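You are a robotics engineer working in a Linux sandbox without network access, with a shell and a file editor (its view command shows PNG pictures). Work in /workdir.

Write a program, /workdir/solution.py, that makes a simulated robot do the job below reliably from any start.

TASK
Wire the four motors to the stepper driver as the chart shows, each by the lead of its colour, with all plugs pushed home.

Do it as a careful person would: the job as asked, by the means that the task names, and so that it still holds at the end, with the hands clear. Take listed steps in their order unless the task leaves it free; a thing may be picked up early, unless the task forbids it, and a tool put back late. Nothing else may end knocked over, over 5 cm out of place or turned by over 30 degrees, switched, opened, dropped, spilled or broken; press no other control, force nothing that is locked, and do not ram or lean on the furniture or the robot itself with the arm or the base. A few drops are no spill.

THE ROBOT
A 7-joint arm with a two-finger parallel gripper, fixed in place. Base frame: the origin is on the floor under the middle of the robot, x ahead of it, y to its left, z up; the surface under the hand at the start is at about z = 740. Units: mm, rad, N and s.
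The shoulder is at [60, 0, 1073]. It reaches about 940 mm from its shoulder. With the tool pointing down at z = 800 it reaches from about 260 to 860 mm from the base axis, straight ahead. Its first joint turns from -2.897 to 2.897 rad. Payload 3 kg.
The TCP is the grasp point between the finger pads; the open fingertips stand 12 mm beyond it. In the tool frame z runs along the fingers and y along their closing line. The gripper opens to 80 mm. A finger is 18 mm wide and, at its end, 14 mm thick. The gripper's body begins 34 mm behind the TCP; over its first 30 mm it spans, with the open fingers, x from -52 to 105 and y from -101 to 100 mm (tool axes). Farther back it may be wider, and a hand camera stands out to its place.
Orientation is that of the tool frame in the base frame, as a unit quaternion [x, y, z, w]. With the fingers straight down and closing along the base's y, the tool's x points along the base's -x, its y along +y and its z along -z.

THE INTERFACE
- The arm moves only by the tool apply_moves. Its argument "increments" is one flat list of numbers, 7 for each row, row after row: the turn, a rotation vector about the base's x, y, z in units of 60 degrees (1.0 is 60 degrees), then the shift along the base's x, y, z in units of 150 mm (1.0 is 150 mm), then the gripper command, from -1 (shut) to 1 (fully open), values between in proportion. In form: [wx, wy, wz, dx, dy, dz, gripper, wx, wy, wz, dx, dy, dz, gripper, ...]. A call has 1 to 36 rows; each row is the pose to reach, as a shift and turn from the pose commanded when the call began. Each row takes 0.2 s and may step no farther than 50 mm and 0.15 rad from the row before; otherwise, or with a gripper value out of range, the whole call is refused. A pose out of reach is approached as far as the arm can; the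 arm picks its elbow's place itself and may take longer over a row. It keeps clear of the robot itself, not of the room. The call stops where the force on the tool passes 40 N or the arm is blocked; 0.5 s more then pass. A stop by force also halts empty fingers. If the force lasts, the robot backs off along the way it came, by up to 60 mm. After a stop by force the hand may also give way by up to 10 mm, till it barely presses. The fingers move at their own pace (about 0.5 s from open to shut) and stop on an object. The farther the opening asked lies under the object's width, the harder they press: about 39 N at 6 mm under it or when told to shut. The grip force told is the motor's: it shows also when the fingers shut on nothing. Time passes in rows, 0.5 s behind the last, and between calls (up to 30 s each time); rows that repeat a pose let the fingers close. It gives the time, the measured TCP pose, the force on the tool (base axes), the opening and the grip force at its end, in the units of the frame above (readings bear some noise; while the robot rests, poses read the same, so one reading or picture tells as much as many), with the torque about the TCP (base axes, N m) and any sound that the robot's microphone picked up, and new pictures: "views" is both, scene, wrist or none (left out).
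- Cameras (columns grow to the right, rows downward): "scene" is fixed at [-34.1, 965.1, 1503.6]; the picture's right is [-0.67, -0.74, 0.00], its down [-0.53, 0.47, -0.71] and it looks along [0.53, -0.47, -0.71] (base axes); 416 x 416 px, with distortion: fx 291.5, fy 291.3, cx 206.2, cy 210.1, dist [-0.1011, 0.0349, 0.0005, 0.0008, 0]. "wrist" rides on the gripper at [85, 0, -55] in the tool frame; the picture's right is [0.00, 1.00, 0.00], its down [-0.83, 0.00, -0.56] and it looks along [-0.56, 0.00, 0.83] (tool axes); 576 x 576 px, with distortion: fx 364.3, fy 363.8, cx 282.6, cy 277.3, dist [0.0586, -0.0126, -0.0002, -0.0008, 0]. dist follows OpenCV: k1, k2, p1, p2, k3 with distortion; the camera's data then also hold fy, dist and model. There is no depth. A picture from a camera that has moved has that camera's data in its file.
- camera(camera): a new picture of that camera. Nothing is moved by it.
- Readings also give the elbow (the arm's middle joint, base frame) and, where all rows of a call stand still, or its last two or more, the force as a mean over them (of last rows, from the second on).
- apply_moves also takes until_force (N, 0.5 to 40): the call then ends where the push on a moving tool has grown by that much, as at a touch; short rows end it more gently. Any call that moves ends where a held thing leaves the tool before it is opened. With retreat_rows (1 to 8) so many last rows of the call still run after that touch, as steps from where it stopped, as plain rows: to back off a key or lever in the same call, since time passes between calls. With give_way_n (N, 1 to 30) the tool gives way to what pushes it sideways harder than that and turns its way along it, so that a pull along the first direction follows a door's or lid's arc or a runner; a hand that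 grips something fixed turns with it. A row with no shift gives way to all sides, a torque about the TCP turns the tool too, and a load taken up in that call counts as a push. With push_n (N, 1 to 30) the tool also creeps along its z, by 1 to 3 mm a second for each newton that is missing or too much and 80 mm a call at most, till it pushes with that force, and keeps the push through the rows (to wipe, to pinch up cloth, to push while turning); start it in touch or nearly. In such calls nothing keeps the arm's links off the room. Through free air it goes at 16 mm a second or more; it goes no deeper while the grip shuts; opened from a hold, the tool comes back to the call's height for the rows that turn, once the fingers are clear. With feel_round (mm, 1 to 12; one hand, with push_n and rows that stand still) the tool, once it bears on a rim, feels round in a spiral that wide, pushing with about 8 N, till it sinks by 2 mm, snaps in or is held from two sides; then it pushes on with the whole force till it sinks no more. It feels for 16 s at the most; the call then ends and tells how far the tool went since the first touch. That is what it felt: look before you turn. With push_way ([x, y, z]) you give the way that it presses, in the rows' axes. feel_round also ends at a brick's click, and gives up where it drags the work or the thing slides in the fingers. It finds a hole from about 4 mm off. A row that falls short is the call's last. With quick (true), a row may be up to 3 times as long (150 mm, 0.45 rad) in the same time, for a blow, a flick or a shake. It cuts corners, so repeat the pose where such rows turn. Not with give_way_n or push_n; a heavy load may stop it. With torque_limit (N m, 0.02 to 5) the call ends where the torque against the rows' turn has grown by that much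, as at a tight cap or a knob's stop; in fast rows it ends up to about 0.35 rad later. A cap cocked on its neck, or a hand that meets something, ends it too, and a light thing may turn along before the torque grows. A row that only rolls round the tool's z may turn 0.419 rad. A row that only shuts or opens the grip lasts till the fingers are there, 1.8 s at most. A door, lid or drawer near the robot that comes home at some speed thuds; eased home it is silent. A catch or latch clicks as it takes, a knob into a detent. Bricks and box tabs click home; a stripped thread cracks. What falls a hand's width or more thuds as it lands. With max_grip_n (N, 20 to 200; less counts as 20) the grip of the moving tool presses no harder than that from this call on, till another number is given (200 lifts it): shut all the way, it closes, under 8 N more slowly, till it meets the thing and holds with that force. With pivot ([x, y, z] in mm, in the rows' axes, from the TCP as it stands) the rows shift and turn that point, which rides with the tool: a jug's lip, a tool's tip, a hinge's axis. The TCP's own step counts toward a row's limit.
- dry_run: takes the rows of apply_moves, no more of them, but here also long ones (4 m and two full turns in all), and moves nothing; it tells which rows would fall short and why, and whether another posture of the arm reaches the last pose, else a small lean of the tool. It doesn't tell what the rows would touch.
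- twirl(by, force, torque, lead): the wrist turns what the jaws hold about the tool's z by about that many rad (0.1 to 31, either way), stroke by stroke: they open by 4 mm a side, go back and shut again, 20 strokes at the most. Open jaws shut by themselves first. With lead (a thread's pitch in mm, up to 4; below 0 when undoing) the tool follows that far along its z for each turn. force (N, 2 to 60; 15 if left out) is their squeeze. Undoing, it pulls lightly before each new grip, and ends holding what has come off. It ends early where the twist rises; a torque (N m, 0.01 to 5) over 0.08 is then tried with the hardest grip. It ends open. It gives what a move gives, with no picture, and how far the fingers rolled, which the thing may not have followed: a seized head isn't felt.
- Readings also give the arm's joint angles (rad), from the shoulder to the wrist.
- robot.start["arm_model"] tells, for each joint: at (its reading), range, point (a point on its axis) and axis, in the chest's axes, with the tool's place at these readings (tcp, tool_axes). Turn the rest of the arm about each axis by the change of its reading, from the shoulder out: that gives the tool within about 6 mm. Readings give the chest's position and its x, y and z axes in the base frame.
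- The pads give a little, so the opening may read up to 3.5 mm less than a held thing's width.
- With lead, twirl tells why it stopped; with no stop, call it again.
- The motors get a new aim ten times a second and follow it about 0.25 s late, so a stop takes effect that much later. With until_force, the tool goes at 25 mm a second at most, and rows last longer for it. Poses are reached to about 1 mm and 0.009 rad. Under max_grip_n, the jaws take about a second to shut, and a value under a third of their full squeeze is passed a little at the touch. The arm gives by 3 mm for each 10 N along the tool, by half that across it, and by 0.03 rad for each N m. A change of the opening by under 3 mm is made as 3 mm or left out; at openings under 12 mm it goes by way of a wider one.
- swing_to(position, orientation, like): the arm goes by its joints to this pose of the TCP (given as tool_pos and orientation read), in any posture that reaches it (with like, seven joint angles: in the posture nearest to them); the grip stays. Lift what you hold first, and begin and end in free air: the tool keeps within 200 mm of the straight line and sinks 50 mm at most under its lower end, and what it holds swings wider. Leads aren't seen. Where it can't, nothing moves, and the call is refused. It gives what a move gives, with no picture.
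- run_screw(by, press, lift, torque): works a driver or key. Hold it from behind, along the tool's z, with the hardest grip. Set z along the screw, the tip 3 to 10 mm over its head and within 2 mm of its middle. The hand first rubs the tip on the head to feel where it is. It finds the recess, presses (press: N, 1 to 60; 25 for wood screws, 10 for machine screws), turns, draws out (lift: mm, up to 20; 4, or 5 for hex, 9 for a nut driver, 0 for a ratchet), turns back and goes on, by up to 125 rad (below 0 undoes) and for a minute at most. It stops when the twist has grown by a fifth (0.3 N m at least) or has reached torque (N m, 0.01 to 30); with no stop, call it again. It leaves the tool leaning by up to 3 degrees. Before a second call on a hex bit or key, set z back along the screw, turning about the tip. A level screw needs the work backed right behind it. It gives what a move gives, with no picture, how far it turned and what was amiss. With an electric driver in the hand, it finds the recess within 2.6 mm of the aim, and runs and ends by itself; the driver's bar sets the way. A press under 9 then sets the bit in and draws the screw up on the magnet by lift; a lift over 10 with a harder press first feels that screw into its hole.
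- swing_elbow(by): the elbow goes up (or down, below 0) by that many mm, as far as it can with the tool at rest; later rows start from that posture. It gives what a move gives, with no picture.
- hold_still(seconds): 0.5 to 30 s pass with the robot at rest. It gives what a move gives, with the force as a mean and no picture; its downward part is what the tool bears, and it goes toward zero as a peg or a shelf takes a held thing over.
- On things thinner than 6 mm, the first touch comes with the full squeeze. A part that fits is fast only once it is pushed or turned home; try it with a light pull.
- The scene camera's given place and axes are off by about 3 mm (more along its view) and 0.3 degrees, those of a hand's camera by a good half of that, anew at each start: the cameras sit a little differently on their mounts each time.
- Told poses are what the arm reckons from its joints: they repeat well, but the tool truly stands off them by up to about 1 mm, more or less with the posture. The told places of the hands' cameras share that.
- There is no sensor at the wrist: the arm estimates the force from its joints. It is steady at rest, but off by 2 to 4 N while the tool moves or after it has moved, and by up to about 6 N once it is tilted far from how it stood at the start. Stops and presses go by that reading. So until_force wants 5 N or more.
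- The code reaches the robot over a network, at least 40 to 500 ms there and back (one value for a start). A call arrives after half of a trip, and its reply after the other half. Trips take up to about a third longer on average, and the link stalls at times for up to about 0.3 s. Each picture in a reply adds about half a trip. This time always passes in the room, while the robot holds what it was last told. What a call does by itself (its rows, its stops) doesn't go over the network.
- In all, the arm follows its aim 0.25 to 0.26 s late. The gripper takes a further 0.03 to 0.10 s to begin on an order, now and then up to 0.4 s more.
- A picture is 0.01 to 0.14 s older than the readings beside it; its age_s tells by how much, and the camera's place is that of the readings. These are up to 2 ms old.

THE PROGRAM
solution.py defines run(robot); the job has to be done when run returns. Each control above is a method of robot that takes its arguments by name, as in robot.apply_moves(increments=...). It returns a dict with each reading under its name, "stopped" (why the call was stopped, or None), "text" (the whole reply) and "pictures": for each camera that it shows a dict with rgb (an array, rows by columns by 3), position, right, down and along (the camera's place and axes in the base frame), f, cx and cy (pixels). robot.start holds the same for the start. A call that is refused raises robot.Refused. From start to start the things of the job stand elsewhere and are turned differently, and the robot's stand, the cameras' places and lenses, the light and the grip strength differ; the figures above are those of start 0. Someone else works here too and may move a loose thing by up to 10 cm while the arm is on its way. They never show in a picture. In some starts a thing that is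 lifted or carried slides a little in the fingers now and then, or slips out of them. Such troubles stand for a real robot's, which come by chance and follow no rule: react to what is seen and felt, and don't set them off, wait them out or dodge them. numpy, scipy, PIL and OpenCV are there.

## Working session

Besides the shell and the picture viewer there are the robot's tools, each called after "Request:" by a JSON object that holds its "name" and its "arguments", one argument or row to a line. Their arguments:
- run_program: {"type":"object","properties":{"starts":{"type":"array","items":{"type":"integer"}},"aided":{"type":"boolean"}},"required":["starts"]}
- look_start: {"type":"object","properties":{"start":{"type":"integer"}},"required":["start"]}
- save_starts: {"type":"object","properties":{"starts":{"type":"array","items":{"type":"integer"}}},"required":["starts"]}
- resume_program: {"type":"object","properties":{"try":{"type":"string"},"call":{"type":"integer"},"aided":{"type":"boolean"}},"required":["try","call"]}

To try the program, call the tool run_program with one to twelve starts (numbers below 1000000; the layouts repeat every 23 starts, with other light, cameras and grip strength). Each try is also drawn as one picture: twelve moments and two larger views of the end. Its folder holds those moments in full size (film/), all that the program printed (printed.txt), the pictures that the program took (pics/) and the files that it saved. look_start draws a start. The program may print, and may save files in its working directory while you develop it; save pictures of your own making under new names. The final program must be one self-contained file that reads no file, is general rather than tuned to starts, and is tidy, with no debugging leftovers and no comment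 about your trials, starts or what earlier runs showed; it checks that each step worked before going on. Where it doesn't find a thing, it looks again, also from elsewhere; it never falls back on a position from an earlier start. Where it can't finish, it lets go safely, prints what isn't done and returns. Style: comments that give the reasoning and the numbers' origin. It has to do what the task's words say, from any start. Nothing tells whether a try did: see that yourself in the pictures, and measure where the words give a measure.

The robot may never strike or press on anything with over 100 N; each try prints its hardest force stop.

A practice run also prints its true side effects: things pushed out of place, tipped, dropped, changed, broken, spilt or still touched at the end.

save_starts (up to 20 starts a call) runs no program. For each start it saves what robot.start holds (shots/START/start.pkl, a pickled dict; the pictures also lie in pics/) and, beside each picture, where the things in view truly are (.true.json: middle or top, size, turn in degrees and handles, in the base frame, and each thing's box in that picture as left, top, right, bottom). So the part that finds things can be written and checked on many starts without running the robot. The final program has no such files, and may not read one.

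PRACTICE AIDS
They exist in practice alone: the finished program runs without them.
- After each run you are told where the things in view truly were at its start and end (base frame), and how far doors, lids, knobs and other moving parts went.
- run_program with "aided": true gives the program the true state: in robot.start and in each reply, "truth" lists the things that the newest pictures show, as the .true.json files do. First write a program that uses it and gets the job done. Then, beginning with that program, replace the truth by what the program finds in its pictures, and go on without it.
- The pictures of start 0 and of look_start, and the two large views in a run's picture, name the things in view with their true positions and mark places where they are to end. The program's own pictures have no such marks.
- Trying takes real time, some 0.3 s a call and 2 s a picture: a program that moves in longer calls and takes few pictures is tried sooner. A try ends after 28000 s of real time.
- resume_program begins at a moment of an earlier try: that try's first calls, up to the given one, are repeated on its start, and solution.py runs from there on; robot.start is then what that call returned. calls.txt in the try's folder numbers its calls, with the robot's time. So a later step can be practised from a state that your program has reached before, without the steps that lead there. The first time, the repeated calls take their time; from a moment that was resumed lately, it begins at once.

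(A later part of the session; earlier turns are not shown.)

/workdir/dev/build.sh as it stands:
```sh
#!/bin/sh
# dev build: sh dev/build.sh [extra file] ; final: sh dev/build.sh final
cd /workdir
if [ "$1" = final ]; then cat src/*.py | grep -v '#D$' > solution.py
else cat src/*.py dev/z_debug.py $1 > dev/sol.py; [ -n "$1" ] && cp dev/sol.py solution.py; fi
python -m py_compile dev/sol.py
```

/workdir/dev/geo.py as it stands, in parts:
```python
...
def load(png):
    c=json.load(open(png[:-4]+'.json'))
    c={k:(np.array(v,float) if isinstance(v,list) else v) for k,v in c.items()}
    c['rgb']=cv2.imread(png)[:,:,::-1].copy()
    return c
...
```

View /workdir/dev/a.png

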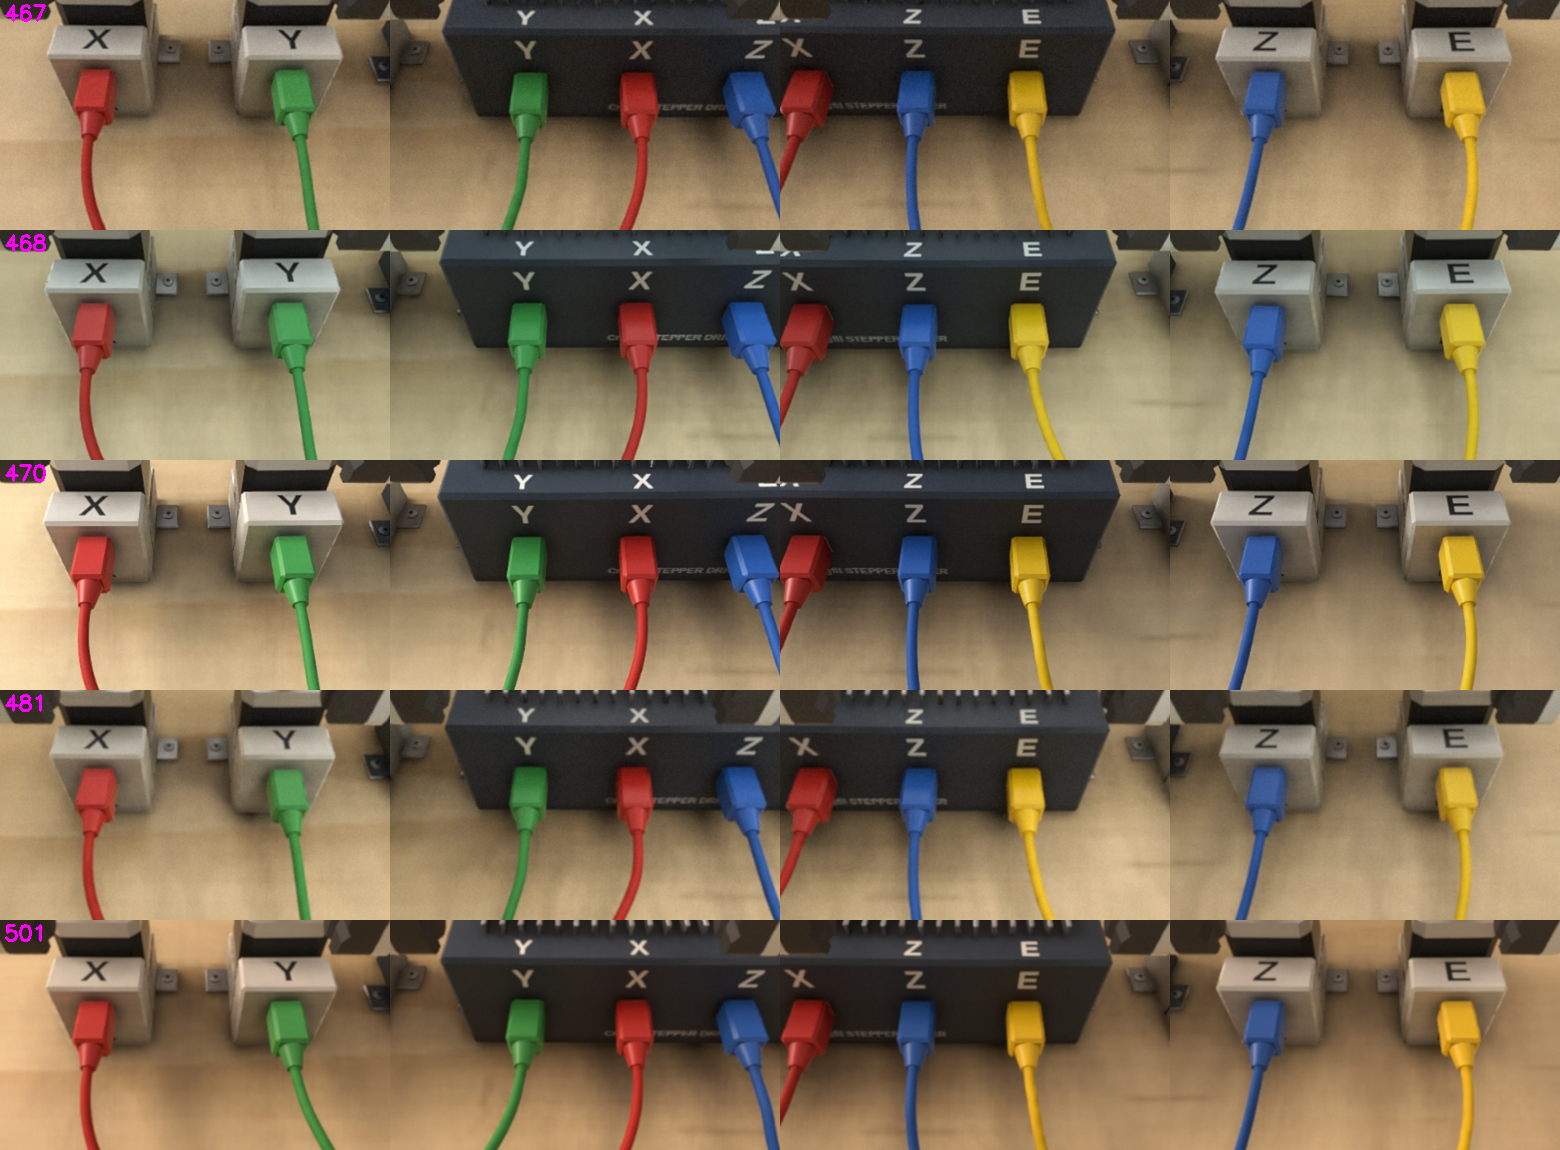

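```bash
cd /workdir && cat > dev/story.py <<'EOF'
"""Reconstruct what happened to each grasp of a try from its pictures."""
import sys,glob,json,os,re
def story(run):
    fs=sorted(glob.glob(run+'/pics/*_wrist.json')); H=[json.load(open(f))['position'][2]-740 for f in fs]; N=[int(os.path.basename(f)[:3]) for f in fs]
    out=[]; k=0
    while k<len(H)-2:
        if abs(H[k]-180)<4 and abs(H[k+1]-180)<4:
            j=k+2
            while j<len(H) and H[j]<150: j+=1
            n=j-k-2; gap=N[j]-N[j-1]
            out.append({0:'skip',1:'nogrip',2:'held%d'%gap,3:'BACK%d'%gap if H[j-1]<95 else 'reseat',4:'ok'}[n]); k=j
        else: k+=1
    return out
for r in sorted(sum([glob.glob('runs/%s_start*'%a) for a in sys.argv[1].split(',')],[])):
    s=story(r); t=''
    if os.path.exists(r+'/log.txt'):
        L=open(r+'/log.txt').read()
        if 'LOST' not in L: continue
        t=' | lost %d slid %d'%(len(set(re.findall(r'(\S+)\s+LOST',L))),L.count('SLID'))
    print(r[5:],' '.join(x for x in s if x!='ok'),'ok*%d'%s.count('ok'),t)
EOF
python dev/story.py 019,022,023,024,025; echo; python dev/story.py 027,028
```

```text
019_start71 held5 held9 held9 held8 held8 held3 held13 held10 held9 ok*8  | lost 1 slid 0
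019_start87 held9 held5 held9 held7 nogrip held10 held8 held8 held7 held8 held7 held8 skip skip skip skip skip skip skip skip skip skip skip skip skip held4 BACK9 ok*7  | lost 2 slid 1
023_start104 held20 held5 ok*8  | lost 1 slid 0
023_start248 held6 held9 held9 held4 held17 held8 held8 ok*8  | lost 2 slid 0
024_start299 held21 held19 held8 held8 held5 BACK13 held8 ok*8  | lost 1 slid 0
024_start301 held19 held8 held18 held7 held8 held7 held7 held5 reseat ok*8  | lost 1 slid 0
024_start305 held19 held9 held8 held8 held6 ok*8  | lost 1 slid 0

027_start460 held21 held9 held8 held8 held8 held9 ok*8 
027_start461 held9 held9 held8 held8 ok*8 
027_start462 held25 held8 held8 held9 BACK10 held10 BACK13 ok*8 
027_start464 held10 held11 BACK9 BACK13 ok*8 
027_start466 held20 held20 held8 held8 held9 ok*8 
027_start471 held25 held9 held8 ok*8 
027_start472 held20 held9 held8 held4 BACK10 ok*8 
027_start473 held10 held9 held10 ok*8 
027_start475 held9 held9 held17 held18 held8 BACK13 ok*8 
027_start478 held9 held9 held18 held8 BACK9 ok*8 
027_start479 held9 held9 held9 held8 held7 ok*8 
027_start480 held20 held9 held8 held8 nogrip held9 ok*8 
028_start463 held10 held10 held5 BACK13 ok*8 
028_start465 held9 held9 ok*8 
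028_start467 held9 held9 held8 ok*8 
028_start468 held9 held9 held8 BACK9 ok*8 
028_start469 held9 held9 ok*8 
028_start470 held9 held9 held8 held8 held9 ok*8 
028_start474 held11 held10 ok*8 
028_start476 held10 held9 held8 BACK13 ok*8 
028_start477 held11 held9 held8 ok*8 
028_start481 held9 held9 held9 held8 BACK9 reseat BACK8 ok*8 
028_start482 held9 held9 held8 ok*8 
028_start501 held9 held9 held18 held8 BACK9 BACK9 ok*8 
```

```bash
cd /workdir && cat > dev/t_back.py <<'EOF'
import sys,glob,json,os,cv2,numpy as np
ims=[]
for r in ['027_start462','027_start464','027_start475','028_start463','028_start476','027_start472']:
    run='runs/'+r
    fs=sorted(glob.glob(run+'/pics/*_wrist.json')); H=[json.load(open(f))['position'][2]-740 for f in fs]; N=[int(os.path.basename(f)[:3]) for f in fs]
    k=0
    while k<len(H)-2:
        if abs(H[k]-180)<4 and abs(H[k+1]-180)<4:
            j=k+2
            while j<len(H) and H[j]<150: j+=1
            n=j-k-2; gap=N[j]-N[j-1]
            if n==3 and gap==13 or n==2 and gap<7:
                pair=[cv2.rotate(cv2.imread(fs[i][:-4]+'png'),cv2.ROTATE_180)[60:330,170:420] for i in (j-2,j-1)]
                im=np.concatenate(pair,1).copy(); cv2.putText(im,'%s %s'%(r[-3:],'back' if n==3 else 'early end'),(4,262),0,0.7,(255,0,255),2); ims.append(im)
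                print(r,n,gap,'picture',j-1,'of',len(H),'hoist' if n==3 and N[j-1]-N[j-2]>8 else '')
            k=j
        else: k+=1
    print('  swings',[l.strip() for l in open(run+'/calls.txt') if 'swing' in l])
ims+=[0*ims[0]]*(-len(ims)%3)
cv2.imwrite('dev/a.png',np.concatenate([np.concatenate(ims[i:i+3],1) for i in range(0,len(ims),3)],0))
EOF
python dev/t_back.py; sh dev/build.sh final; cmp solution.py runs/028_start501/solution.py && echo "same file as in the last tries"
```

```text
027_start462 3 13 picture 112 of 135 hoist
  swings ['33 95.3 s swing_to', '261 652.9 s swing_to']
027_start464 3 13 picture 91 of 114 hoist
  swings ['203 458.9 s swing_to']
027_start475 3 13 picture 113 of 127 
  swings ['263 584.4 s swing_to']
028_start463 2 5 picture 28 of 113 
028_start463 3 13 picture 90 of 113 hoist
  swings ['196 429.7 s swing_to']
028_start476 3 13 picture 90 of 113 hoist
  swings ['198 461.3 s swing_to']
027_start472 2 4 picture 53 of 120 
  swings []
same file as in the last tries
```

View /workdir/dev/a.png

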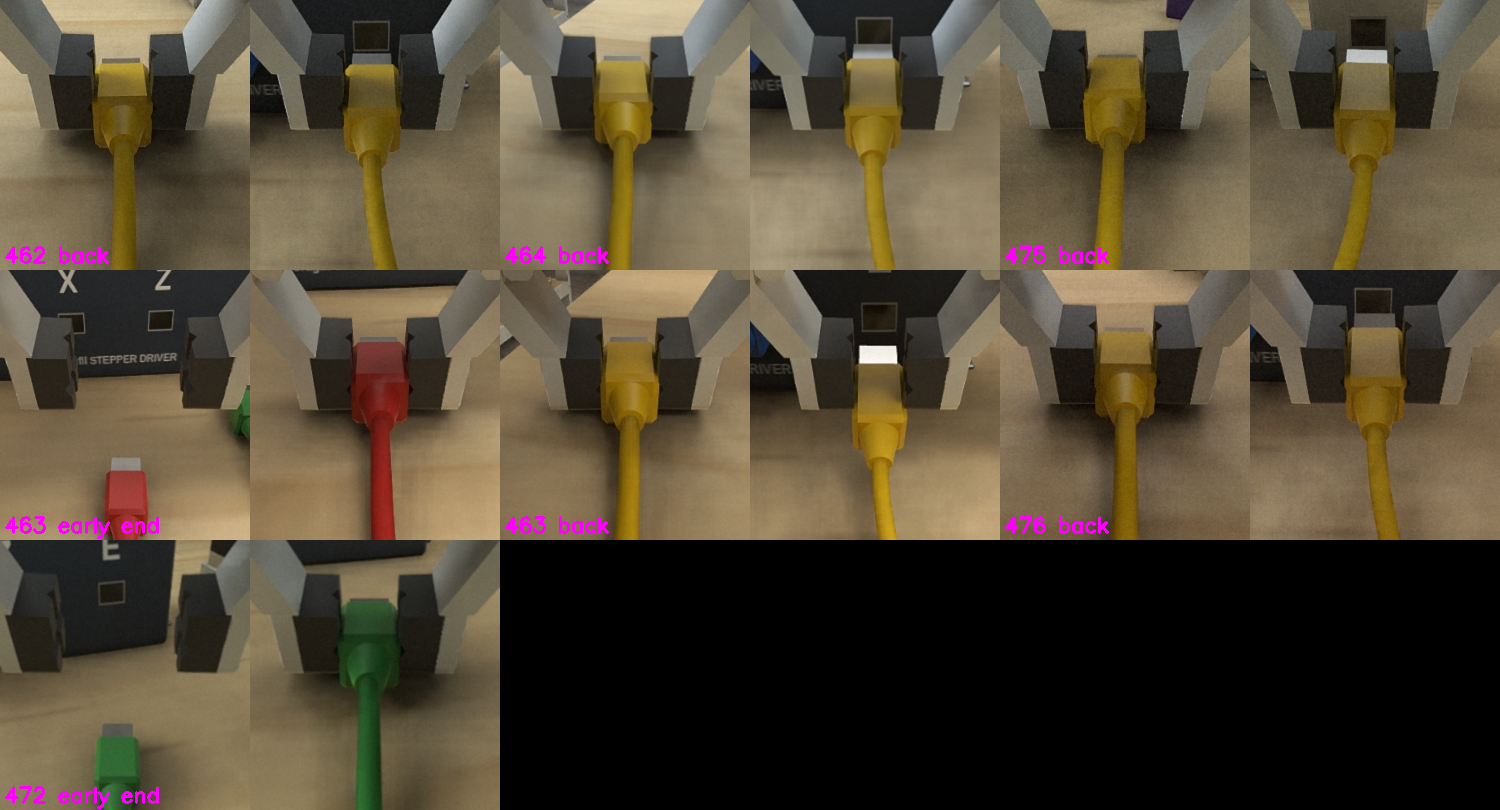

